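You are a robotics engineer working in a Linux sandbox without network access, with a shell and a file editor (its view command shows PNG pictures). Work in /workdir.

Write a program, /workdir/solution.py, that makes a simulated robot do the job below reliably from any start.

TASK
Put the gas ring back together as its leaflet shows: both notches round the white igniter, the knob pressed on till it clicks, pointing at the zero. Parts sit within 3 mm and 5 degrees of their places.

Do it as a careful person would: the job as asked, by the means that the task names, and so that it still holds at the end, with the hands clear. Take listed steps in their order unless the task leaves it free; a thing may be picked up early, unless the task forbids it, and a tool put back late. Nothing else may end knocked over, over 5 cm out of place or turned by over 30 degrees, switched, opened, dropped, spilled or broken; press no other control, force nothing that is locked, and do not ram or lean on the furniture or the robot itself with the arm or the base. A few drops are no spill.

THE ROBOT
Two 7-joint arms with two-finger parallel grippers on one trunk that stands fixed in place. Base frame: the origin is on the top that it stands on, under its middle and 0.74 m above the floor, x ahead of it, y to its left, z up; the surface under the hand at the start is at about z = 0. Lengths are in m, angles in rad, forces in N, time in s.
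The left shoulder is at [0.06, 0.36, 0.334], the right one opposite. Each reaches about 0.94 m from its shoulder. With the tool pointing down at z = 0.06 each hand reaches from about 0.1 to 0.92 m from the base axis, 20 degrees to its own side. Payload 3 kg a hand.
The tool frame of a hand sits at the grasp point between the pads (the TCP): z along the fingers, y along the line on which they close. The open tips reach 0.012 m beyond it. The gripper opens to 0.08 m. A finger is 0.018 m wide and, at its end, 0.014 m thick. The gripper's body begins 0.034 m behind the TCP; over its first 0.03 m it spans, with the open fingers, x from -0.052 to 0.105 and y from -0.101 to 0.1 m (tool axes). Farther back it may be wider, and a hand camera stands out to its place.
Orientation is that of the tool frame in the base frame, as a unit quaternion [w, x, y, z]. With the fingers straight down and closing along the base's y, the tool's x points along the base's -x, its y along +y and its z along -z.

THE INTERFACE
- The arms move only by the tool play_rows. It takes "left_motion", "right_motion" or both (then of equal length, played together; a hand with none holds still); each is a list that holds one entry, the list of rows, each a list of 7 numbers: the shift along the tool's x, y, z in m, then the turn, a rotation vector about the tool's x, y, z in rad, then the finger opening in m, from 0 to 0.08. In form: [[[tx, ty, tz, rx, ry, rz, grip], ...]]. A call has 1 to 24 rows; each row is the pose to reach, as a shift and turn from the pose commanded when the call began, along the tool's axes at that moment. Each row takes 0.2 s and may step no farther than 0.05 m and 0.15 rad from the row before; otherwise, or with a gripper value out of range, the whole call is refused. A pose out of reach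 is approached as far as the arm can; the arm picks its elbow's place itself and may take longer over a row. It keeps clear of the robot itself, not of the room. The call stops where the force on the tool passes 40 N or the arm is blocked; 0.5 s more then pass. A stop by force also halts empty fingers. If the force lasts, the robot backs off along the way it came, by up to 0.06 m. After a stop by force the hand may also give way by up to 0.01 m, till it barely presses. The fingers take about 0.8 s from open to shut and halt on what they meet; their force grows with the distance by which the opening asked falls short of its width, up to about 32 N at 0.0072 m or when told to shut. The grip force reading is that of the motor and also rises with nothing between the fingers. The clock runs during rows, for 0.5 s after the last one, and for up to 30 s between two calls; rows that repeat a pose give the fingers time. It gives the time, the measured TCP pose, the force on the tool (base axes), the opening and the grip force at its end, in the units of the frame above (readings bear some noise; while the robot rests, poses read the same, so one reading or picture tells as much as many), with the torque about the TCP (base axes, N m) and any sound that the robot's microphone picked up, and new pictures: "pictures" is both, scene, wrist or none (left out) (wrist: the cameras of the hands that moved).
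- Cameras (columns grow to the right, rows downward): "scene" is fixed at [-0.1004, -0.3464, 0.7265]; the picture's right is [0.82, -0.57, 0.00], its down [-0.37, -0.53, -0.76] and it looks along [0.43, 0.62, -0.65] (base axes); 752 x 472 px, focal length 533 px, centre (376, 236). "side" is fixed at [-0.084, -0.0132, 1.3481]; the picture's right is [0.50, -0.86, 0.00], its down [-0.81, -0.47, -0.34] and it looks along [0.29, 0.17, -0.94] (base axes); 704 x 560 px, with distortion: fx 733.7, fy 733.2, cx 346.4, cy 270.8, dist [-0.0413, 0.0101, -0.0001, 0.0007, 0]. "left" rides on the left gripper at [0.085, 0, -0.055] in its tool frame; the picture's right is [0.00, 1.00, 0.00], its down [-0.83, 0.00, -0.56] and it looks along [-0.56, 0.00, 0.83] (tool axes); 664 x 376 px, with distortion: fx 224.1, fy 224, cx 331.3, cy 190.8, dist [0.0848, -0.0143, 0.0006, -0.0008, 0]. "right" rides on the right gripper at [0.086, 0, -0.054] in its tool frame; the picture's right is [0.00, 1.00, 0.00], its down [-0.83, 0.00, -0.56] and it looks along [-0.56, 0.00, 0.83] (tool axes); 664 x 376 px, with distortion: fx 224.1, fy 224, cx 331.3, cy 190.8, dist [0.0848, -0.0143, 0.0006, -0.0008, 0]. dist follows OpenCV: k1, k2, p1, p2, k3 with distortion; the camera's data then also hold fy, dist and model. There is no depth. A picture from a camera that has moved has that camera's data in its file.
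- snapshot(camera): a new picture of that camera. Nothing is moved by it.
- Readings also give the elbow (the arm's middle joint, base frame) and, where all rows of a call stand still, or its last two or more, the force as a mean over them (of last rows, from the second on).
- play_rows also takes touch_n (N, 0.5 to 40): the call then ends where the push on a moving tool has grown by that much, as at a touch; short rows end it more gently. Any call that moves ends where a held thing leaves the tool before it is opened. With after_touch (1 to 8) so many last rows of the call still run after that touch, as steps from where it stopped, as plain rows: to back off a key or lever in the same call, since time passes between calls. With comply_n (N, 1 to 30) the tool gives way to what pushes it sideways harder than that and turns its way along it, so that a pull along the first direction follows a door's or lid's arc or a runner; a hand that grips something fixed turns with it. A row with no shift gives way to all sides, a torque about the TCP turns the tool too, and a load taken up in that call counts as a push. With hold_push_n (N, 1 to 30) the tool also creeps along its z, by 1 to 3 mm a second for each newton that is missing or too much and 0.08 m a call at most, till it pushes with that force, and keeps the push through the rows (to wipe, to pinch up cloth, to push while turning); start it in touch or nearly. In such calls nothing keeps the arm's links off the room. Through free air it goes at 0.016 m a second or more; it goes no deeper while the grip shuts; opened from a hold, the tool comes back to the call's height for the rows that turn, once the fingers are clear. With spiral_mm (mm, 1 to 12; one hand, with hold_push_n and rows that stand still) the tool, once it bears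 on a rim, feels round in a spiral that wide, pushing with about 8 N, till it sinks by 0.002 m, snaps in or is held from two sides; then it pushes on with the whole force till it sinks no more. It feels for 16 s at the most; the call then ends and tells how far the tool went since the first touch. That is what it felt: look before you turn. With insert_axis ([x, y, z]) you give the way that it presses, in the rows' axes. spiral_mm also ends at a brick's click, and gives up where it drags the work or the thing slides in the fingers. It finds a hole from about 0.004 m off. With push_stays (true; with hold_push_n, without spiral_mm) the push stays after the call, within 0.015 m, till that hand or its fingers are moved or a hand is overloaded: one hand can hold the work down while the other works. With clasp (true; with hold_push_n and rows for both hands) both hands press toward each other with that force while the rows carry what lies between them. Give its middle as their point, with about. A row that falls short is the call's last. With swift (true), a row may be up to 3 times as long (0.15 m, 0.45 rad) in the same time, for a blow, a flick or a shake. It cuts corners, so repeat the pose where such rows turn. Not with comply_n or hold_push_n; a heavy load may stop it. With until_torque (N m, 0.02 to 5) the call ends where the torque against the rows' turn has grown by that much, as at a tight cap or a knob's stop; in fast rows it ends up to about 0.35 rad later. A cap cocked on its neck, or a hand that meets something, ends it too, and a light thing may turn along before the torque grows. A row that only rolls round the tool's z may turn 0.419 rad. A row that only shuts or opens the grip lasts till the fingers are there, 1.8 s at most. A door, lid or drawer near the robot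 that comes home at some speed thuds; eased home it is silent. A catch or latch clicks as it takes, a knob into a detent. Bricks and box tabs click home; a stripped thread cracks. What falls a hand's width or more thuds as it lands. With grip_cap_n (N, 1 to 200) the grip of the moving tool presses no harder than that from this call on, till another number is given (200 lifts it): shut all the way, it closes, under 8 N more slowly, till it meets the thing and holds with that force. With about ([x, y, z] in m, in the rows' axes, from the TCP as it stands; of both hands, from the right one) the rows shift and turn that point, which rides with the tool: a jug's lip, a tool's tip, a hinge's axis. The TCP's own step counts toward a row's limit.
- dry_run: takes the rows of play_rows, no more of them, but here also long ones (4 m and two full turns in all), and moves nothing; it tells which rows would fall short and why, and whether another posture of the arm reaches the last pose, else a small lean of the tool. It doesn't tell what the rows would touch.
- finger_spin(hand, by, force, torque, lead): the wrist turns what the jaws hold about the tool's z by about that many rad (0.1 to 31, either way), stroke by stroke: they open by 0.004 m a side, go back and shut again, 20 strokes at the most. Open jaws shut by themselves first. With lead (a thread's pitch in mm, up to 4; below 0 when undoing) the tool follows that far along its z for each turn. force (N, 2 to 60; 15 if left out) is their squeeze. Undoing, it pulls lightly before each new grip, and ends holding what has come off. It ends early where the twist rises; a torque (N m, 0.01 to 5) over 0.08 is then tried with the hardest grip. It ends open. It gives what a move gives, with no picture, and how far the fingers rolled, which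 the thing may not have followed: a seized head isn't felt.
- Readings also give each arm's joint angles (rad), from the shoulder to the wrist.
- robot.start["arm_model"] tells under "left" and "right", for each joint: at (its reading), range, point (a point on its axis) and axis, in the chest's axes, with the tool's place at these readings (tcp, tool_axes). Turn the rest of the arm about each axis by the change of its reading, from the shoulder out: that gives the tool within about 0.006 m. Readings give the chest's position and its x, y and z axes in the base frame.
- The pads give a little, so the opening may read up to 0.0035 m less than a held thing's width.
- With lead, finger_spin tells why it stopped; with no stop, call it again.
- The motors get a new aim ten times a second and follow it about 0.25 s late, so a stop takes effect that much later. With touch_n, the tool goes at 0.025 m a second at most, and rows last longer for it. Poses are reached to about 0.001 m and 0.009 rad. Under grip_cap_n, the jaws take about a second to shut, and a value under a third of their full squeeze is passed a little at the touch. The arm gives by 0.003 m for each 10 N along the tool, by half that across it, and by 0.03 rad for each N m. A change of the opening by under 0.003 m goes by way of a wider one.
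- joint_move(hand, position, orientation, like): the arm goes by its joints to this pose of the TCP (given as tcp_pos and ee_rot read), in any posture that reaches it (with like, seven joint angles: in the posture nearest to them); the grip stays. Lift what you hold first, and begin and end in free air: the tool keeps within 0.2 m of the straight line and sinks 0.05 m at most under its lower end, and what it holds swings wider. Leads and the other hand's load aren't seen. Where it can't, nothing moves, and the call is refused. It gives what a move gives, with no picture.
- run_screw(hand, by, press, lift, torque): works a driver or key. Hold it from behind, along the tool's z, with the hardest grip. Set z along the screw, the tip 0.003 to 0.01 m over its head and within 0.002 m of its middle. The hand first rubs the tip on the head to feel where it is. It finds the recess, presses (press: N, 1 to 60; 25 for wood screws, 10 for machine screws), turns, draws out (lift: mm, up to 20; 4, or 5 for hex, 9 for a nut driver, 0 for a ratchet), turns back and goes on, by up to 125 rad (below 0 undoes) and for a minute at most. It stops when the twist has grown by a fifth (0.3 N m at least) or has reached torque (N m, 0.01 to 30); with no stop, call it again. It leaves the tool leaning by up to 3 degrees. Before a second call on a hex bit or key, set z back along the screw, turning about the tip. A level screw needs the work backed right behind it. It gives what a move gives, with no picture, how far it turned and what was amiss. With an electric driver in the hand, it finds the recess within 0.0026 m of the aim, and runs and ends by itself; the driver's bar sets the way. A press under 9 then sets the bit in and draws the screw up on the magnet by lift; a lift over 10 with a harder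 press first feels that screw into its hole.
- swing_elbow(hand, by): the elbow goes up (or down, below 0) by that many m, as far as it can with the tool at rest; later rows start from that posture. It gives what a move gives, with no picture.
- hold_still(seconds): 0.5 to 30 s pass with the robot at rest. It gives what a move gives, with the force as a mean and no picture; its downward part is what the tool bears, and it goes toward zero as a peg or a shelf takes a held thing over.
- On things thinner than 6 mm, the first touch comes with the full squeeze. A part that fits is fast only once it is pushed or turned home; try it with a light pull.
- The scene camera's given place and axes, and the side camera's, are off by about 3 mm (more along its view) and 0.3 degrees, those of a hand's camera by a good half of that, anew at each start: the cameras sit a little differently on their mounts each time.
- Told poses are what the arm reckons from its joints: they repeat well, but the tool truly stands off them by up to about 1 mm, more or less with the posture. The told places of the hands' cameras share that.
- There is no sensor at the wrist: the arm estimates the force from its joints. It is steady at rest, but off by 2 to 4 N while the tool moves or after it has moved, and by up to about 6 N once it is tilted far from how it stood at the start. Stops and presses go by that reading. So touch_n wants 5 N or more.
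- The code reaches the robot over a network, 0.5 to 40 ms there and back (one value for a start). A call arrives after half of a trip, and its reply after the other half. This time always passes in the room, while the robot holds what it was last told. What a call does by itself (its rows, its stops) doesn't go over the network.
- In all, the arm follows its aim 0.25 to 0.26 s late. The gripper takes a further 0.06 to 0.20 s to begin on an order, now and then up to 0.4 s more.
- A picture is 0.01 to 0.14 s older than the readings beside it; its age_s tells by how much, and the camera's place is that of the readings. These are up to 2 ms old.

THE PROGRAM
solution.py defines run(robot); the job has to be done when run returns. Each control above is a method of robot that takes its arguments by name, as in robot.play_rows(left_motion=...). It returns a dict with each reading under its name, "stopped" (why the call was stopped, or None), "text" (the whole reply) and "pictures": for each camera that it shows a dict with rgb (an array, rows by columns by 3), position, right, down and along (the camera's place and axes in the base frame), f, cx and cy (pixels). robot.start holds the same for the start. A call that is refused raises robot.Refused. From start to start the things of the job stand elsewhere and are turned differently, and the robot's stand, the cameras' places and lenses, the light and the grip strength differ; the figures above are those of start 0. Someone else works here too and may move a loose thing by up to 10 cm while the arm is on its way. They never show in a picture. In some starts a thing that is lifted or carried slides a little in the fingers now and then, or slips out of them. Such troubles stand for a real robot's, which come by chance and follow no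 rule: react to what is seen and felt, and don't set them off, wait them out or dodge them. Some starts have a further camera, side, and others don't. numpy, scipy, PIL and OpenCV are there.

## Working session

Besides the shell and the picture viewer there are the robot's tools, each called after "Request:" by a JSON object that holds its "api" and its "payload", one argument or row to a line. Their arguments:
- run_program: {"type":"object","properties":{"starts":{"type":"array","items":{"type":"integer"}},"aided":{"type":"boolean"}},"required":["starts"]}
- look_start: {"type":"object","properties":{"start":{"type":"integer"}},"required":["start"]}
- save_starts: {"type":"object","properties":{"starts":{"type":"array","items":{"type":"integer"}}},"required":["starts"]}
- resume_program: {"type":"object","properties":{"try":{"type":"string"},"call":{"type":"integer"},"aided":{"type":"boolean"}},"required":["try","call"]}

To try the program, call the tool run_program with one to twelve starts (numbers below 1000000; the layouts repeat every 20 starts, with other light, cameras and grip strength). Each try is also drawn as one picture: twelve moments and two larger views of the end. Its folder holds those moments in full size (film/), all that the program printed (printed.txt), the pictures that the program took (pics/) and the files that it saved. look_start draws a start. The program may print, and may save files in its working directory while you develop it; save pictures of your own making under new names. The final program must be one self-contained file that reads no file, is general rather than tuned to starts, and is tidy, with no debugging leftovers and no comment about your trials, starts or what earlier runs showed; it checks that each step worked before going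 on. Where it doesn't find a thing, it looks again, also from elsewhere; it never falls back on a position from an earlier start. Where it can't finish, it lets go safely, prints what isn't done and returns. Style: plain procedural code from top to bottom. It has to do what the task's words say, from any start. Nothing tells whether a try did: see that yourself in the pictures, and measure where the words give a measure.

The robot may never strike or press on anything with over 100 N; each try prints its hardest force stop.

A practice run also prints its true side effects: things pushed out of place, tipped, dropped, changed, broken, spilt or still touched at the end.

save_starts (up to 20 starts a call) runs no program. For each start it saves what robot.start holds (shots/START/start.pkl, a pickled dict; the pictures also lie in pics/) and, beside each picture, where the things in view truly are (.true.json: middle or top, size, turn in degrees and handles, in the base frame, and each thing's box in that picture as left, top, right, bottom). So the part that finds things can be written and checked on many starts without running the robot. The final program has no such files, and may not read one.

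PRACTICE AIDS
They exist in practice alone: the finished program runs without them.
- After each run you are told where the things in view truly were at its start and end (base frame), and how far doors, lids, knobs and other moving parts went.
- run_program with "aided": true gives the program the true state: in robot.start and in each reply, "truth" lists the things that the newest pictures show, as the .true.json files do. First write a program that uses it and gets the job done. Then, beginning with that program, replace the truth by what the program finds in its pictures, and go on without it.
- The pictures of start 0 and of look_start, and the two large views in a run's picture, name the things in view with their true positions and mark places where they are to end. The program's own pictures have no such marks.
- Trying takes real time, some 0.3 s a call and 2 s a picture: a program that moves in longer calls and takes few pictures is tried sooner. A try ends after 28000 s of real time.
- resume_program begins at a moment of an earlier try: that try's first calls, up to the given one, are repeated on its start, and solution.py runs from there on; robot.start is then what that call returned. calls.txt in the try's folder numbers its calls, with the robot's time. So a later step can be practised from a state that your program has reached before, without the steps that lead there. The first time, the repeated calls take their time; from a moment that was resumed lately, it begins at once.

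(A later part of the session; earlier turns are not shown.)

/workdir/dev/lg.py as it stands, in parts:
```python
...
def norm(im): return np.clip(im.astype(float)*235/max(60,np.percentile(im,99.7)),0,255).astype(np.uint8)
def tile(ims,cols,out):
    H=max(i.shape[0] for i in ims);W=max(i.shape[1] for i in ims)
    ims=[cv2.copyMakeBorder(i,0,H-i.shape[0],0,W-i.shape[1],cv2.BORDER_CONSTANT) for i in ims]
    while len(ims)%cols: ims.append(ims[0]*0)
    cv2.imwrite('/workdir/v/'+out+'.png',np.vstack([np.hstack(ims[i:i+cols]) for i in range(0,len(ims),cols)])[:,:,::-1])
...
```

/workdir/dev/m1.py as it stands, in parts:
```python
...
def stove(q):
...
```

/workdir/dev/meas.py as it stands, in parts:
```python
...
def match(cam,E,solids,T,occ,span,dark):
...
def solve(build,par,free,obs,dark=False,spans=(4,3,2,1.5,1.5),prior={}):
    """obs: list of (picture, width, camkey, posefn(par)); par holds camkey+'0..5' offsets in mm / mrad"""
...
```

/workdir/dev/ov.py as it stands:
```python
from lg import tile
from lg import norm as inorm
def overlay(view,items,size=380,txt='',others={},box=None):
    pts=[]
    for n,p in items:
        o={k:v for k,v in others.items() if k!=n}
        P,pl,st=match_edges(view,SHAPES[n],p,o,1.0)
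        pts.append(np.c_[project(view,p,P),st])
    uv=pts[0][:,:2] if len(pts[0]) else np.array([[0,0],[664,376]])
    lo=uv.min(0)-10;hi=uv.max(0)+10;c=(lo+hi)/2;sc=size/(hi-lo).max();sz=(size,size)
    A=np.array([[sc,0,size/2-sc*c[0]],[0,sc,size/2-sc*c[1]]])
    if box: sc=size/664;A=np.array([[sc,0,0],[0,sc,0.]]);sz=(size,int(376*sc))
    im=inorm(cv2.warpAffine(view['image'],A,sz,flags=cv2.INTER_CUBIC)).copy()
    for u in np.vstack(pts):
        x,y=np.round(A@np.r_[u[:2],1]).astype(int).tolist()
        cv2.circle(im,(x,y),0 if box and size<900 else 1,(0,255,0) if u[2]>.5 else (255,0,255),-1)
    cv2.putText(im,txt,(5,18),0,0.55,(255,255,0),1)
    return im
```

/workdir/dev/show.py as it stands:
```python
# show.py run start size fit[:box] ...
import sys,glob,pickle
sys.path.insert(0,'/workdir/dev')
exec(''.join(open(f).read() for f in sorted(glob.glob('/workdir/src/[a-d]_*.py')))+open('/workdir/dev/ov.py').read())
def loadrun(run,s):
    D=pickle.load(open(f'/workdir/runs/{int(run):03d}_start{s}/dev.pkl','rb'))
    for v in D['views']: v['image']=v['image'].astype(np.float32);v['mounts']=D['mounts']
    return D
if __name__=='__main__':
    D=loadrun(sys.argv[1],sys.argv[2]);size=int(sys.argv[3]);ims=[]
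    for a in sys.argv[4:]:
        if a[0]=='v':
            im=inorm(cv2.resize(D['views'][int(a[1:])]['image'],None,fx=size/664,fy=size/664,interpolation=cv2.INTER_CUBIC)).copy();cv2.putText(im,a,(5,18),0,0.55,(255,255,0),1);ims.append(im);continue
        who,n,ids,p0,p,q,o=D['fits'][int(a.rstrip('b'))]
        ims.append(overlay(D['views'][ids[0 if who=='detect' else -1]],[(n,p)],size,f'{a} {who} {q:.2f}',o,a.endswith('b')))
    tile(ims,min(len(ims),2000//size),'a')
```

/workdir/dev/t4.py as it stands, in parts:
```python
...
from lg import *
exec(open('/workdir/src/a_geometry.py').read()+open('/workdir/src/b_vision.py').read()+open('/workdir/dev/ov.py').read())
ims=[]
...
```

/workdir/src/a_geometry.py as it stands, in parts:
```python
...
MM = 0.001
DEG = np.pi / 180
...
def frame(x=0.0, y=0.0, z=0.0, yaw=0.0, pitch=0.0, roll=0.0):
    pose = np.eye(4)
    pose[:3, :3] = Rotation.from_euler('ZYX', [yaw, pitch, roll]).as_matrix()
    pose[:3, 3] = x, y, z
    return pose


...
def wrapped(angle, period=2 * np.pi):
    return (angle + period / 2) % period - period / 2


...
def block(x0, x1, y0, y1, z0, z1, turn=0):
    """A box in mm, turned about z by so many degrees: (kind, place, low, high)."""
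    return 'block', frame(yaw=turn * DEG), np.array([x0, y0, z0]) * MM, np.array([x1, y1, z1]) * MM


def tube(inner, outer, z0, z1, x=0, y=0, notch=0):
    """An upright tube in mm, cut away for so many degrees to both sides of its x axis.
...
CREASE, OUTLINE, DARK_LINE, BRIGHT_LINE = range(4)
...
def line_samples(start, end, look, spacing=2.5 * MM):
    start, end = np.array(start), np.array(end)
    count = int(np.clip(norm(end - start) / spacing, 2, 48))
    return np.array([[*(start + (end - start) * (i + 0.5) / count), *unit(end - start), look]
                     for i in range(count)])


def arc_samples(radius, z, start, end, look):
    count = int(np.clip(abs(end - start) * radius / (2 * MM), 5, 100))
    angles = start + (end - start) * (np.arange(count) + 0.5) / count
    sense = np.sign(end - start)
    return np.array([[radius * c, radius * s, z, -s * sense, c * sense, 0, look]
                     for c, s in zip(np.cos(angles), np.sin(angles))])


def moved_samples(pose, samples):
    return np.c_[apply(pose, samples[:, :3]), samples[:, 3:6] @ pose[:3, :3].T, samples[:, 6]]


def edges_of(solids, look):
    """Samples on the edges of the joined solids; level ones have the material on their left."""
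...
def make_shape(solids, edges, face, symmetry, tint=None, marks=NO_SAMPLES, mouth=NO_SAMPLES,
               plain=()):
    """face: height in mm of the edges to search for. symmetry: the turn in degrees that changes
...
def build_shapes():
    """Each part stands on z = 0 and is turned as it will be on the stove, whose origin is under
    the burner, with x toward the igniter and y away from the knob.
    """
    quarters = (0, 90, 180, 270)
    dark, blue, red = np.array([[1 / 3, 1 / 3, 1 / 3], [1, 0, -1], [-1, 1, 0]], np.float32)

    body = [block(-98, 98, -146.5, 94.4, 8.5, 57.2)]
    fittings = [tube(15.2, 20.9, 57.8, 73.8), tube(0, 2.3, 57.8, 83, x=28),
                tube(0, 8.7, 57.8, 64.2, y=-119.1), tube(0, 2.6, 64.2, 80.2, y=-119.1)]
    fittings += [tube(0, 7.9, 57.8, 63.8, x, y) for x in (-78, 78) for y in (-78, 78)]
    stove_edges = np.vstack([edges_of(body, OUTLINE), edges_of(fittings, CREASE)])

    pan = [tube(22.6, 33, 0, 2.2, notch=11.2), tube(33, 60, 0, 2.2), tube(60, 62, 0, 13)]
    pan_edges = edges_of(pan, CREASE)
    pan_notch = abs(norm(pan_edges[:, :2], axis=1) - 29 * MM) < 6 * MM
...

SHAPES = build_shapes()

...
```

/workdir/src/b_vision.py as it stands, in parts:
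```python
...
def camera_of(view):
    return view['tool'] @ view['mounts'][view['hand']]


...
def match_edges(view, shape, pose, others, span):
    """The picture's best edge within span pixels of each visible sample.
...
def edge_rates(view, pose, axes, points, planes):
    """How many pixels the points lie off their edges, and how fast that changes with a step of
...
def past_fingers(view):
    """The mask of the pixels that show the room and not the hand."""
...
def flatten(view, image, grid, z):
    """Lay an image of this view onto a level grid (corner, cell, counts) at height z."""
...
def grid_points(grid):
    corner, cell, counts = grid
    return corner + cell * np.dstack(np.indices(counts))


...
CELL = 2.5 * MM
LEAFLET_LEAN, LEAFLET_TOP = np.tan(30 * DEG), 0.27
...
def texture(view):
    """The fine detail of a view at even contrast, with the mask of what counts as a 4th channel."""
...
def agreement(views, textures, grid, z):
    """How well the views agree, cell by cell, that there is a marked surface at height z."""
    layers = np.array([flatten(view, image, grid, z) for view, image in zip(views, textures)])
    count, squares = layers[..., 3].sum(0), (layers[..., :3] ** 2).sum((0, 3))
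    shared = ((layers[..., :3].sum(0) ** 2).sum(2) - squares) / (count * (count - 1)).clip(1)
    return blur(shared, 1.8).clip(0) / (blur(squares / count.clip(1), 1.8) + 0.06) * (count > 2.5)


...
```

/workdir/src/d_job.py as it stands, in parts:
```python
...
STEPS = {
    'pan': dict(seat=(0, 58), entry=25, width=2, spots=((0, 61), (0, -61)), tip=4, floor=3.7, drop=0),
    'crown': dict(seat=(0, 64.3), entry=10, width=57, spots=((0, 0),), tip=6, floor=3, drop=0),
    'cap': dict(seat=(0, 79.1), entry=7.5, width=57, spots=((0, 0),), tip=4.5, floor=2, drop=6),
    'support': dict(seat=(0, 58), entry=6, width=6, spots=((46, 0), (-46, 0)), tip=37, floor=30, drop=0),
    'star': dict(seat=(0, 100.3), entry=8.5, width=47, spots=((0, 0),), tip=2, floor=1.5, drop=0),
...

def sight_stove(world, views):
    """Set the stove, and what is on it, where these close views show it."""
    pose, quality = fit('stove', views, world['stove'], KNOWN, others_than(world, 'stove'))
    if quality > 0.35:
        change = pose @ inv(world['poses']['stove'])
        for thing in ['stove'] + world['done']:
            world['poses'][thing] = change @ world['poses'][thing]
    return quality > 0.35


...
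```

View /workdir/v/a.png

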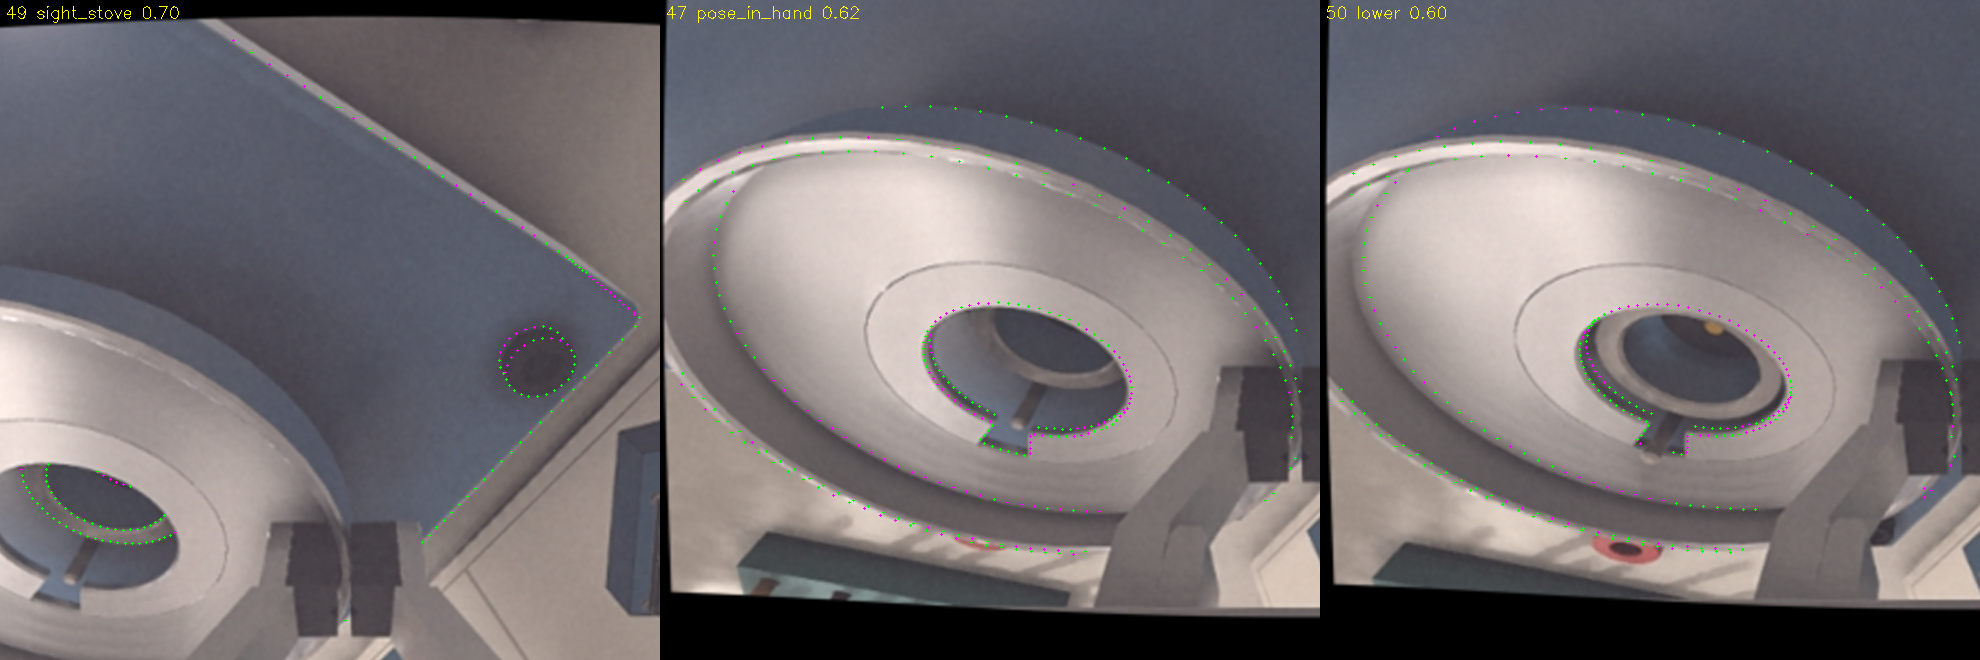

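```bash
cd /workdir && cat > dev/ba.py <<'E'
# bundle adjustment of the model's dimensions over saved runs
import sys;sys.path.insert(0,'/workdir/dev')
from show import *
import scipy.sparse as sp, scipy.sparse.linalg as spl, collections
from multiprocessing import Pool
def groups(name):
    out=[]
    for e in SHAPES[name]['edges']:
        p=e[:3]/MM;d=e[3:6];n=np.array([d[1],-d[0],0]);extra=[]
        if abs(d[2])>.5 or e[6]>=DARK_LINE: out.append(None);continue
        c=np.zeros(3);tag=''
        if name=='stove':
            if e[6]==OUTLINE: tag='side%+d%+d'%(round(n[0]),round(n[1]))
            elif norm(p[:2]-[28,0])<4: c=np.array([28,0,0]);tag='ign';extra=[('ign x',[1,0,0])]
            elif norm(p[:2]-[0,-119])<12: c=SHAPES['stove']['solids'][3][1][:3,3]/MM;tag='spin';extra=[('spin y',[0,1,0])]
            elif norm(abs(p[:2])-78)<12: c=np.r_[abs(SHAPES['stove']['solids'][-1][1][0,3]/MM)*np.sign(p[:2]),0];tag='sock';extra=[('sock d',c/78)]
        if name=='support' and p[2]<9.4: out.append(None);continue
        off=(p-c)@n
        if abs(off)<.05: tag+='notch'
        out.append((f'{name} {tag} o{round(off,1)+0.0:.1f} z{p[2]:.1f}',n,extra))
    return out
G={n:groups(n) for n in SHAPES}
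def rows_of(job):
    run,s=job;D=loadrun(run,s);V=D['views'];R=f'{run}.{s}';obs=[]
    F=D['fits'];sv=[f for f in F if f[0]=='survey'][-1];stove=sv[4]
    det={}
    for f in F:
        if f[0]=='detect' and f[1]!='stove': det.setdefault(f[1],f[4])
    for i in sv[2]: obs.append(('stove',i,stove,det,f'v{i}','stove',None,0.5))
    last=None;seen=set()
    for k,f in enumerate(F):
        who,n,ids,p0,p,q,o=f
        if who=='pick' and len(ids)==3 and p[2,3]<.01:
            lev=frame(*p[:2,3],0,np.arctan2(p[1,0],p[0,0]))
            for i in ids: obs.append((n,i,p,o,f'p{k}',f'{n}{k}',lev,1))
        if who=='sight_stove' and q>.4:
            i=ids[-1];ep=f's{ids[0]}'
            if sum(e==ep for e,_ in seen)<5:
                for j in ids:
                    if (ep,j) not in seen: seen.add((ep,j));obs.append(('stove',j,p,o,ep,'stove',stove,.7))
            last=ep
        if who in('let_go','inspect') and q>.45 and p[2,3]>.05 and len(ids)==2:
            yaw=np.arctan2(p[1,0],p[0,0])
            if n in('pan','crown','knob') and abs(wrapped(yaw+np.pi/2))>.1: continue
            lev=frame(*p[:2,3],STEPS[n]['seat'][1]*MM,yaw)
            if abs(lev[2,3]-p[2,3])<.003:
                for i in ids: obs.append((n,i,p,o,last,f'{n}{k}',lev,1))
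    rows=[]
    for n,i,p,o,ep,th,lev,wt in obs:
        v=V[i];P,pl,st=match_edges(v,SHAPES[n],p,o,2.0)
        if not len(P): continue
        idx=[int(np.argmin(((SHAPES[n]['edges'][:,:3]-x)**2).sum(1))) for x in P]
        lev=p if lev is None else lev
        e0=edge_rates(v,p,np.eye(4),P,pl)[0]
        e,own,mt=edge_rates(v,lev,np.eye(4),P,pl)
        for j,k in enumerate(idx):
            g=G[n][k]
            if g is None: continue
            if st[j]<.3: rows.append((g[0],None));continue
            J={};w=own[j,:3]*MM
            J[g[0]+' dn']=w@g[1];J[g[0]+' dz']=w[2]
            for nm,vec in g[2]: J['stove '+nm]=w@vec
            J[f'T{R}{th}x']=w[0];J[f'T{R}{th}y']=w[1];J[f'T{R}{th}a']=own[j,5]*DEG
            if n!='stove' and lev[2,3]>.05: J['seat '+n]=w[2]
            for a,x in zip('xyz',lev[:3,:3]@w): J[f'E{R}{ep}{a}']=x
            for a in range(6): J[f'M{R}{v["hand"]}{a}']=mt[j,a]*(MM if a<3 else .1*DEG)
            rows.append((g[0],J,e[j],e0[j],st[j]*wt))
    return rows
if __name__=='__main__':
    jobs=[(int(d.split('/')[-2][:3]),d.split('start')[1].split('/')[0]) for r in sys.argv[1:] for d in sorted(glob.glob(f'/workdir/runs/{int(r):03d}_start*/dev.pkl'))]
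    allr=sum(Pool(2).map(rows_of,jobs),[]);tot=collections.Counter(r[0] for r in allr);rows=[r for r in allr if r[1]]
    names={};I=[];Jx=[];X=[]
    for i,r in enumerate(rows):
        for k,x in r[1].items(): I.append(i);Jx.append(names.setdefault(k,len(names)));X.append(x)
    A=sp.csr_matrix((X,(I,Jx)));e=np.array([r[2] for r in rows]);res=np.array([r[3] for r in rows]);st=np.array([r[4] for r in rows])
    pri=np.array([{'T':5,'E':.35,'M':2}.get(k[0],1.0) for k in names])
    for sc in (1,.8,.6,.5,.4,.4,.4):
        w=st/(1+(res/sc)**2)*0.7;N=(A.T@sp.diags(w)@A).toarray()+np.diag(pri**-2.)
        x=np.linalg.solve(N,-A.T@(w*e));res=e+A@x
    sd=np.sqrt(np.diag(inv(N)));gn=np.array([r[0] for r in rows])
    for g in sorted(tot):
        m=gn==g
        if m.sum()<40: continue
        a,b=names[g+' dn'],names[g+' dz'];o,z=float(g.split(' o')[1].split()[0]),float(g.split(' z')[1])
        print('%-32s -> %7.2f %6.2f  (%+.2f %+.2f) ±%.2f %.2f n%d %d%% mad%.2f'%(g,o+x[a],z+x[b],x[a],x[b],sd[a],sd[b],m.sum(),100*m.sum()/tot[g],np.median(abs(res[m]))))
    print([(k,round(x[i],2)) for k,i in names.items() if k[0] not in 'TEM' and k[-3:] not in(' dn',' dz')])
    M=np.array([[x[names[k[:-1]+str(a)]] for a in range(6)] for k in names if k[0]=='M' and k[-1]=='0']);print('mount mean',M.mean(0).round(2),'sd',M.std(0).round(2))
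    for t in 'vps':
        import re
        Ez=np.array([[x[names[k[:-1]+a]] for a in 'xyz'] for k in names if re.match(r'E[\d.]+'+t+r'\d+z',k)]);print('E',t,Ez.mean(0).round(2),Ez.std(0).round(2))
E
export OMP_NUM_THREADS=1; time python dev/ba.py 8 9
```

```text
multiprocessing.pool.RemoteTraceback: 
"""
Traceback (most recent call last):
  File "/workdir/dev/ba.py", line 50, in rows_of
    v=V[i];P,pl,st=match_edges(v,SHAPES[n],p,o,2.0)
                   ~~~~~~~~~~~^^^^^^^^^^^^^^^^^^^^^
  File "<string>", line 377, in match_edges
  File "<string>", line 335, in edge_profiles
  File "<string>", line 321, in visible
KeyError: 'load'
"""

The above exception was the direct cause of the following exception:

Traceback (most recent call last):
  File "/workdir/dev/ba.py", line 71, in <module>
    allr=sum(Pool(2).map(rows_of,jobs),[]);tot=collections.Counter(r[0] for r in allr);rows=[r for r in allr if r[1]]
             ~~~~~~~~~~~^^^^^^^^^^^^^^
KeyError: 'load'

real	0m8.627s
user	0m13.128s
sys	0m2.066s
```

```bash
cd /workdir && export OMP_NUM_THREADS=1; time python dev/ba.py 9
```

```text
cap  o28.7 z12.7                 ->   28.86  12.21  (+0.16 -0.49) ±0.08 0.29 n559 94% mad0.18
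cap  o28.7 z7.2                  ->   28.82   7.83  (+0.12 +0.63) ±0.11 0.33 n379 97% mad0.28
collar  o-10.2 z0.0              ->  -10.32   0.42  (-0.12 +0.42) ±0.30 0.48 n61 64% mad0.48
collar  o-10.2 z8.0              ->  -10.34   8.44  (-0.14 +0.44) ±0.06 0.28 n305 99% mad0.25
collar  o19.8 z0.0               ->   20.15  -0.10  (+0.35 -0.10) ±0.12 0.33 n257 88% mad0.43
collar  o19.8 z8.0               ->   20.41   8.29  (+0.61 +0.29) ±0.06 0.28 n581 93% mad0.23
crown  o-11.3 z0.0               ->  -11.24   0.07  (+0.06 +0.07) ±0.41 0.66 n62 98% mad0.16
crown  o-11.3 z22.0              ->  -11.40  22.08  (-0.10 +0.08) ±0.06 0.25 n347 99% mad0.26
crown  o23.5 z22.0               ->   22.73  22.19  (-0.77 +0.19) ±0.17 0.28 n40 100% mad0.17
crown  o28.5 z22.0               ->   28.33  22.18  (-0.17 +0.18) ±0.05 0.24 n810 97% mad0.36
crown  o28.5 z9.6                ->   28.82  10.61  (+0.32 +1.01) ±0.09 0.27 n347 97% mad0.19
crown notch o0.0 z22.0           ->    0.01  22.14  (+0.01 +0.14) ±0.14 0.43 n40 100% mad0.23
knob  o16.5 z22.0                ->   16.65  22.23  (+0.15 +0.23) ±0.35 0.37 n98 92% mad0.19
knob  o17.8 z0.0                 ->   17.48   0.50  (-0.32 +0.50) ±0.14 0.40 n225 84% mad0.26
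knob  o17.8 z20.7                ->   17.79  20.90  (-0.01 +0.20) ±0.09 0.35 n299 93% mad0.23
pan  o-22.6 z0.0                 ->  -22.57   0.43  (+0.03 +0.43) ±0.07 0.21 n601 80% mad0.68
pan  o-22.6 z2.2                 ->  -22.29   3.04  (+0.31 +0.84) ±0.03 0.18 n1324 94% mad0.19
pan  o-33.0 z2.2                 ->  -33.14   2.56  (-0.14 +0.36) ±0.12 0.21 n128 100% mad0.39
pan  o-60.0 z13.0                ->  -60.30  13.11  (-0.30 +0.11) ±0.04 0.18 n2022 97% mad0.44
pan  o60.0 z2.2                  ->   59.96   2.92  (-0.04 +0.72) ±0.06 0.18 n1355 94% mad0.25
pan  o62.0 z0.0                  ->   62.58   0.29  (+0.58 +0.29) ±0.07 0.24 n704 92% mad0.31
pan  o62.0 z13.0                 ->   62.26  13.22  (+0.26 +0.22) ±0.04 0.17 n2003 96% mad0.30
pan notch o0.0 z2.2              ->    0.10   2.89  (+0.10 +0.69) ±0.07 0.32 n168 99% mad0.12
star  o-18.4 z12.0               ->  -18.39  11.82  (+0.01 -0.18) ±0.05 0.23 n565 99% mad0.37
star  o-18.4 z7.9                ->  -18.21   8.13  (+0.19 +0.23) ±0.12 0.26 n305 94% mad0.31
star  o-41.0 z0.0                ->  -40.26   0.16  (+0.74 +0.16) ±0.22 0.33 n55 91% mad0.32
star  o24.7 z12.0                ->   24.45  11.89  (-0.25 -0.11) ±0.05 0.23 n499 99% mad0.27
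star  o24.7 z7.9                 ->   24.64   7.91  (-0.06 +0.01) ±0.13 0.29 n167 92% mad0.35
star  o52.0 z0.0                 ->   52.04  -0.02  (+0.04 -0.02) ±0.15 0.98 n62 96% mad0.45
star  o52.0 z12.0                ->   51.97  11.62  (-0.03 -0.38) ±0.10 0.25 n197 100% mad0.27
star  o52.0 z7.9                 ->   51.87   7.96  (-0.13 +0.06) ±0.15 0.96 n60 100% mad0.39
star  o6.9 z0.0                  ->    6.76  -0.11  (-0.14 -0.11) ±0.25 0.45 n143 89% mad0.23
star  o6.9 z12.0                 ->    6.69  11.68  (-0.21 -0.32) ±0.04 0.23 n866 98% mad0.35
star  o6.9 z7.9                  ->    7.05   8.17  (+0.15 +0.27) ±0.21 0.37 n238 92% mad0.34
stove  o-15.2 z57.8              ->  -15.51  58.27  (-0.31 +0.47) ±0.12 0.22 n2124 83% mad0.30
stove  o-15.2 z73.8              ->  -15.22  73.47  (-0.02 -0.33) ±0.03 0.12 n6058 99% mad0.18
stove  o20.9 z57.8               ->   20.88  58.04  (-0.02 +0.24) ±0.07 0.22 n3307 85% mad0.45
stove  o20.9 z73.8               ->   20.79  73.58  (-0.11 -0.22) ±0.02 0.12 n8311 99% mad0.19
stove ign o2.3 z57.8             ->    2.07  58.20  (-0.23 +0.40) ±0.20 0.47 n360 95% mad0.33
stove ign o2.3 z83.0             ->    2.00  82.39  (-0.30 -0.61) ±0.06 0.15 n1010 99% mad0.24
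stove side+0+1 o94.4 z57.2       ->   94.95  55.78  (+0.55 -1.42) ±0.05 0.14 n6958 99% mad0.21
stove side+0+1 o94.4 z8.5        ->   95.04   8.82  (+0.64 +0.32) ±0.11 0.99 n588 94% mad0.41
stove side+0-1 o146.5 z57.2      ->  146.91  56.23  (+0.41 -0.97) ±0.07 0.14 n6023 99% mad0.19
stove side+0-1 o146.5 z8.5       ->  147.17  10.76  (+0.67 +2.26) ±0.20 0.58 n1055 99% mad0.33
stove side+1+0 o98.0 z57.2       ->   98.86  56.17  (+0.86 -1.03) ±0.07 0.14 n5185 97% mad0.20
stove side+1+0 o98.0 z8.5        ->   99.04  10.13  (+1.04 +1.63) ±0.10 0.26 n2248 99% mad0.24
stove side-1+0 o98.0 z57.2       ->   98.64  56.26  (+0.64 -0.94) ±0.06 0.15 n5362 97% mad0.21
stove side-1+0 o98.0 z8.5        ->   97.91   8.49  (-0.09 -0.01) ±0.09 0.38 n1426 93% mad0.33
stove sock o7.9 z57.8            ->    7.90  58.60  (-0.00 +0.80) ±0.03 0.13 n7761 97% mad0.18
stove sock o7.9 z63.8            ->    7.98  63.44  (+0.08 -0.36) ±0.02 0.12 n12204 94% mad0.30
stove spin o2.6 z64.2            ->    2.58  64.88  (-0.02 +0.68) ±0.10 0.21 n626 94% mad0.26
stove spin o2.6 z80.2            ->    2.80  79.29  (+0.20 -0.91) ±0.06 0.14 n1058 96% mad0.37
stove spin o8.7 z57.8            ->    8.67  57.68  (-0.03 -0.12) ±0.08 0.17 n1809 95% mad0.38
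stove spin o8.7 z64.2            ->    8.79  64.02  (+0.09 -0.18) ±0.03 0.13 n3279 99% mad0.25
support  o-34.3 z42.2            ->  -33.94  41.82  (+0.36 -0.38) ±0.24 0.74 n50 96% mad0.17
support  o-74.6 z17.4            ->  -74.27  15.86  (+0.33 -1.54) ±0.31 0.55 n135 68% mad0.23
support  o-74.6 z9.5             ->  -74.50   8.71  (+0.10 -0.79) ±0.12 0.29 n1069 88% mad0.25
support  o2.9 z42.2              ->    3.13  41.46  (+0.23 -0.74) ±0.05 0.31 n484 93% mad0.17
support  o2.9 z50.6              ->    2.98  50.20  (+0.08 -0.40) ±0.03 0.28 n894 94% mad0.16
support  o81.1 z50.6             ->   81.11  50.32  (+0.01 -0.28) ±0.29 0.40 n61 98% mad0.14
support  o81.4 z17.4             ->   81.35  16.58  (-0.05 -0.82) ±0.11 0.27 n1320 99% mad0.18
support  o81.4 z9.5              ->   81.24   8.32  (-0.16 -1.18) ±0.29 0.60 n182 79% mad0.28
[('stove ign x', np.float64(-0.06)), ('stove spin y', np.float64(0.07)), ('stove sock d', np.float64(-0.06)), ('seat pan', np.float64(-0.04)), ('seat crown', np.float64(-0.16)), ('seat cap', np.float64(0.07)), ('seat support', np.float64(-0.36)), ('seat star', np.float64(-0.4)), ('seat collar', np.float64(0.71)), ('seat knob', np.float64(-0.04))]
mount mean [-0.11 -0.03  0.04  0.04  0.06  0.05] sd [0.32 0.23 0.18 0.45 0.52 0.19]
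E v [-0.02 -0.03 -0.01] [0.19 0.2  0.11]
E p [-0. -0.  0.] [0.   0.   0.17]
E s [0.08 0.11 0.04] [0.29 0.34 0.19]
real	0m9.445s
user	0m14.367s
sys	0m1.441s
```

```bash
cd /workdir && python - <<'E'
import re
p='src/a_geometry.py';s=open(p).read()
a=s.index("    body = [block(-98");b=s.index("SHAPES = build_shapes()")
s=s[:a]+'''    body = [block(-98.9, 98.9, -147.1, 95.1, 9.5, 55.6), block(-96.6, 96.6, -144.8, 92.8, 55.6, 58)]
    fittings = [tube(15.2, 20.8, 58, 73.6), tube(0, 2, 58, 82.4, x=28),
                tube(0, 8.8, 58, 64, y=-119), tube(0, 2.8, 64, 79.3, y=-119)]
    fittings += [tube(0, 7.95, 58.5, 63.5, x, y) for x in (-78, 78) for y in (-78, 78)]
    stove_edges = np.vstack([edges_of(body, OUTLINE), edges_of(fittings, CREASE)])

    pan = [tube(22.3, 33.1, 0, 3, notch=11.3), tube(33.1, 60.1, 0, 3), tube(60.1, 62.4, 0, 13.1)]
    pan_edges = edges_of(pan, CREASE)
    pan_notch = abs(norm(pan_edges[:, :2], axis=1) - 29 * MM) < 6 * MM
    pan_mouth = arc_samples(22.3 * MM, 3 * MM, -8 * DEG, 8 * DEG, CREASE)

    crown = [tube(11.4, 14.1, 0, 10.4), tube(11.4, 22.8, 10.4, 22),
             tube(22.8, 28.6, 10.4, 22, notch=11.2)]
    crown_edges = edges_of(crown, CREASE)
    crown_notch = abs(norm(crown_edges[:, :2], axis=1) - 25.2 * MM) < 3 * MM
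    crown_mouth = arc_samples(28.5 * MM, 22 * MM, -8 * DEG, 8 * DEG, CREASE)
    slot = line_samples([26.2 * MM, 0, 22 * MM], [28.6 * MM, 0, 22 * MM], DARK_LINE)
    slots = np.vstack([moved_samples(frame(yaw=a * DEG), slot) for a in range(20, 345, 12)])

    cap = [tube(0, 9.1, 0, 7.8), tube(0, 28.85, 7.8, 12.2), tube(0, 19, 12.2, 13.9)]

    support = [tube(0, 3, 0, 8.7, x, y) for x in (-78, 78) for y in (-78, 78)]
    star = [tube(18.4, 24.5, 8, 11.8)]
    for turn in quarters:
        support += [block(74.55, 81.4, -81.4, 81.4, 8.7, 16.5, turn),
                    block(75, 81.1, -3, 3, 16.5, 41.5, turn),
                    block(34, 81.1, -3, 3, 41.5, 50.1, turn)]
        star += [block(20, 52, -6.8, 6.8, 8, 11.8, turn), block(40.3, 52, 4.3, 6.8, 0, 8, turn),
                 block(40.3, 52, -6.8, -4.3, 0, 8, turn)]

    collar = [tube(10.3, 20.4, 0, 8.2)]

    knob = [tube(0, 17.75, 0.4, 20.7), tube(0, 16.6, 20.7, 22)]
    pointer = line_samples([-4 * MM, 0, 22 * MM], [-15.5 * MM, 0, 22 * MM], BRIGHT_LINE, 0.6 * MM)

    return {
        'stove': make_shape(body + fittings, stove_edges, 55.6, 360, blue),
        'pan': make_shape(pan, pan_edges[~pan_notch], 13.1, 360,
                          marks=pan_edges[pan_notch], mouth=pan_mouth),
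        'crown': make_shape(crown, crown_edges[~crown_notch], 22, 360,
                            marks=np.vstack([crown_edges[crown_notch], slots]), mouth=crown_mouth,
                            plain=(15, 17, 19)),
        'cap': make_shape(cap, edges_of(cap, OUTLINE), 12.2, 0, dark, plain=(10, 12, 14, 16)),
        'support': make_shape(support, edges_of(support, OUTLINE), 16.5, 90, dark),
        'star': make_shape(star, edges_of(star, CREASE), 11.8, 90),
        'collar': make_shape(collar, edges_of(collar, CREASE), 8.2, 0, red),
        'knob': make_shape(knob, edges_of(knob, OUTLINE), 20.7, 360, dark, pointer),
    }


'''+s[b:]
open(p,'w').write(s)
E
sed -i "s/\['solids'\]\[3\]\[1\]/['solids'][4][1]/; s/if m.sum()<40: continue/if m.sum()<100: continue/; s/round(x\[i\],2))/round(float(x[i]),2))/" dev/ba.py; export OMP_NUM_THREADS=1; python dev/ba.py 9 | awk '{ if ($0 !~ /->/ || $0 ~ /[(][+-](0\.[2-9]|[1-9])/ || $0 ~ / [+-](0\.[3-9]|[1-9]\.)[0-9]+[)]/) print }'
```

```text
crown  o28.6 z10.4               ->   28.87  10.69  (+0.27 +0.29) ±0.09 0.27 n350 97% mad0.20
crown  o28.6 z22.0               ->   28.38  22.21  (-0.22 +0.21) ±0.05 0.24 n811 96% mad0.37
knob  o17.8 z0.4                 ->   17.53   0.39  (-0.27 -0.01) ±0.14 0.39 n226 85% mad0.24
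pan  o-22.3 z0.0                 ->  -22.51   0.32  (-0.21 +0.32) ±0.08 0.20 n553 78% mad0.66
pan  o-33.1 z3.0                 ->  -33.31   3.21  (-0.21 +0.21) ±0.12 0.22 n122 95% mad0.27
pan  o62.4 z0.0                  ->   62.51   0.60  (+0.11 +0.60) ±0.07 0.24 n690 91% mad0.29
star  o-18.4 z8.0                ->  -18.20   8.13  (+0.20 +0.13) ±0.12 0.26 n310 95% mad0.33
stove  o-15.2 z58.0              ->  -15.47  58.35  (-0.27 +0.35) ±0.11 0.22 n2139 83% mad0.30
stove side+0+1 o92.8 z58.0       ->   93.92  56.87  (+1.12 -1.13) ±0.22 0.26 n1527 97% mad0.17
stove side+0+1 o95.1 z9.5        ->   94.79   9.55  (-0.31 +0.05) ±0.16 0.99 n415 96% mad0.27
stove side+0-1 o144.8 z58.0      ->  145.89  56.97  (+1.09 -1.03) ±0.14 0.16 n2915 99% mad0.18
stove side+0-1 o147.1 z9.5       ->  147.45  11.45  (+0.35 +1.95) ±0.20 0.58 n1053 99% mad0.34
stove side+1+0 o96.6 z58.0       ->   98.01  56.88  (+1.41 -1.12) ±0.18 0.19 n2525 99% mad0.18
stove side+1+0 o98.9 z55.6       ->   99.30  55.43  (+0.40 -0.17) ±0.08 0.16 n4178 98% mad0.18
stove side+1+0 o98.9 z9.5        ->   99.35  10.49  (+0.45 +0.99) ±0.10 0.26 n2247 100% mad0.22
stove side-1+0 o96.6 z58.0       ->   97.67  57.14  (+1.07 -0.86) ±0.18 0.21 n2271 100% mad0.17
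stove side-1+0 o98.9 z9.5        ->   98.13   8.81  (-0.77 -0.69) ±0.10 0.38 n1317 88% mad0.34
stove spin o2.8 z64.0            ->    2.57  64.67  (-0.23 +0.67) ±0.10 0.22 n609 92% mad0.29
support  o-74.5 z16.5            ->  -74.25  15.22  (+0.25 -1.28) ±0.34 0.54 n133 67% mad0.17
support  o3.0 z41.5              ->    3.12  41.10  (+0.12 -0.40) ±0.05 0.33 n485 93% mad0.16
[('stove ign x', -0.05), ('stove spin y', -0.02), ('stove sock d', -0.04), ('seat pan', -0.0), ('seat crown', -0.2), ('seat cap', -0.01), ('seat support', -0.13), ('seat star', -0.37), ('seat collar', 0.59), ('seat knob', -0.16)]
mount mean [-0.1  -0.05  0.01  0.07  0.04  0.09] sd [0.31 0.24 0.16 0.48 0.53 0.2 ]
E v [-0.02 -0.03 -0.01] [0.19 0.2  0.11]
E p [-0.   -0.    0.01] [0.   0.   0.12]
E s [0.06 0.11 0.04] [0.28 0.32 0.16]
```

```bash
cd /workdir && python - <<'E'
p='src/a_geometry.py';s=open(p).read()
s=s.replace("body = [block(-98.9, 98.9, -147.1, 95.1, 9.5, 55.6), block(-96.6, 96.6, -144.8, 92.8, 55.6, 58)]","body = [block(-99, 99, -147.1, 95.1, 10.3, 55.6), block(-97.9, 97.9, -145.9, 93.9, 55.6, 57)]")
open(p,'w').write(s)
E
cat > dev/mos.py <<'E'
import sys;sys.path.insert(0,'/workdir/dev')
from show import *
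ims=[]
for a in sys.argv[2:]:
    D=loadrun(sys.argv[1],a);grid,H=D['room'];tot=0;W=1e-9
    for v in D['views'][:14]:
        f=flatten(v,np.dstack([v['image']/np.median(v['image']),past_fingers(v)]),grid,0);e=camera_of(v)[:3,3]
        front=(grid_points(grid)-e[:2])@camera_of(v)[:2,2]-e[2]*camera_of(v)[2,2]>0
        w=(f[...,3]>.99)*front/(((grid_points(grid)-e[:2])**2).sum(2)+e[2]**2)**12;tot=tot+f[...,:3]*w[...,None];W=W+w
    im=np.uint8((tot/W[...,None]*130).clip(0,255)).copy()
    for lv,c in((.001,(255,0,0)),(.265,(255,255,0))): cv2.drawContours(im,cv2.findContours(np.uint8(H>lv),cv2.RETR_LIST,cv2.CHAIN_APPROX_SIMPLE)[0],-1,c,1)
    im=im[::-1,::-1].copy();cv2.putText(im,a,(5,18),0,0.55,(255,255,0),1);ims.append(im)
tile(ims,3,'a')
E
python dev/mos.py 9 0 1 5 11 13 14
```

```text
(no output)
```

View /workdir/v/a.png

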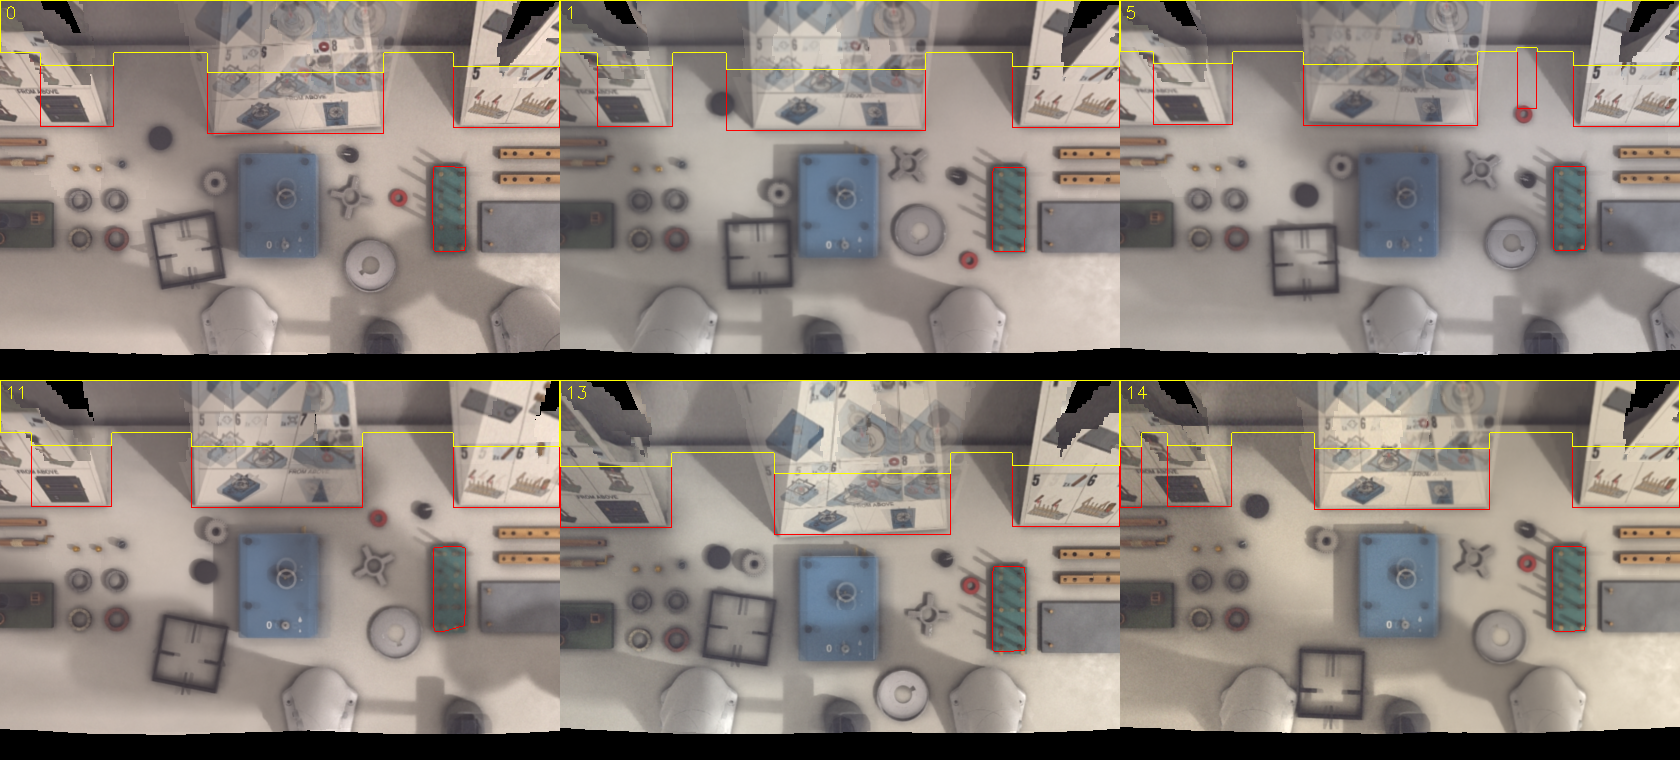

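```bash
cd /workdir && cat > dev/t6.py <<'E'
import sys;sys.path.insert(0,'/workdir/dev')
from show import *
ims=[]
for a in sys.argv[2:]:
    D=loadrun(sys.argv[1],a);grid,H=D['room'];views=D['views'][:14];stove=D['poses']['stove']
    corner,_,counts=grid;nearest=stove[0,3]+.095
    tx=[texture(v) for v in views];zs=np.arange(0,0.18,3*MM)
    S=np.array([agreement(views,tx,((nearest+z*LEAFLET_LEAN,corner[1]),CELL,(50,counts[1])),z)**2 for z in zs])
    im=np.full((130,560,3),255,np.uint8)
    for (lo,hi),c in (((0,.15),(0,0,0)),((.033,.15),(255,0,0))):
        p=S[(zs>=lo)&(zs<hi)].mean(0).max(0)
        cv2.polylines(im,[np.int32(np.c_[np.arange(560),129-p*200])],False,c,1)
    im[129-34]=(0,200,0);cv2.putText(im,a,(5,18),0,0.55,(0,0,255),1);ims.append(im)
tile(ims,3,'a')
E
python dev/t6.py 9 0 1 5 11 13 14
```

```text
(no output)
```

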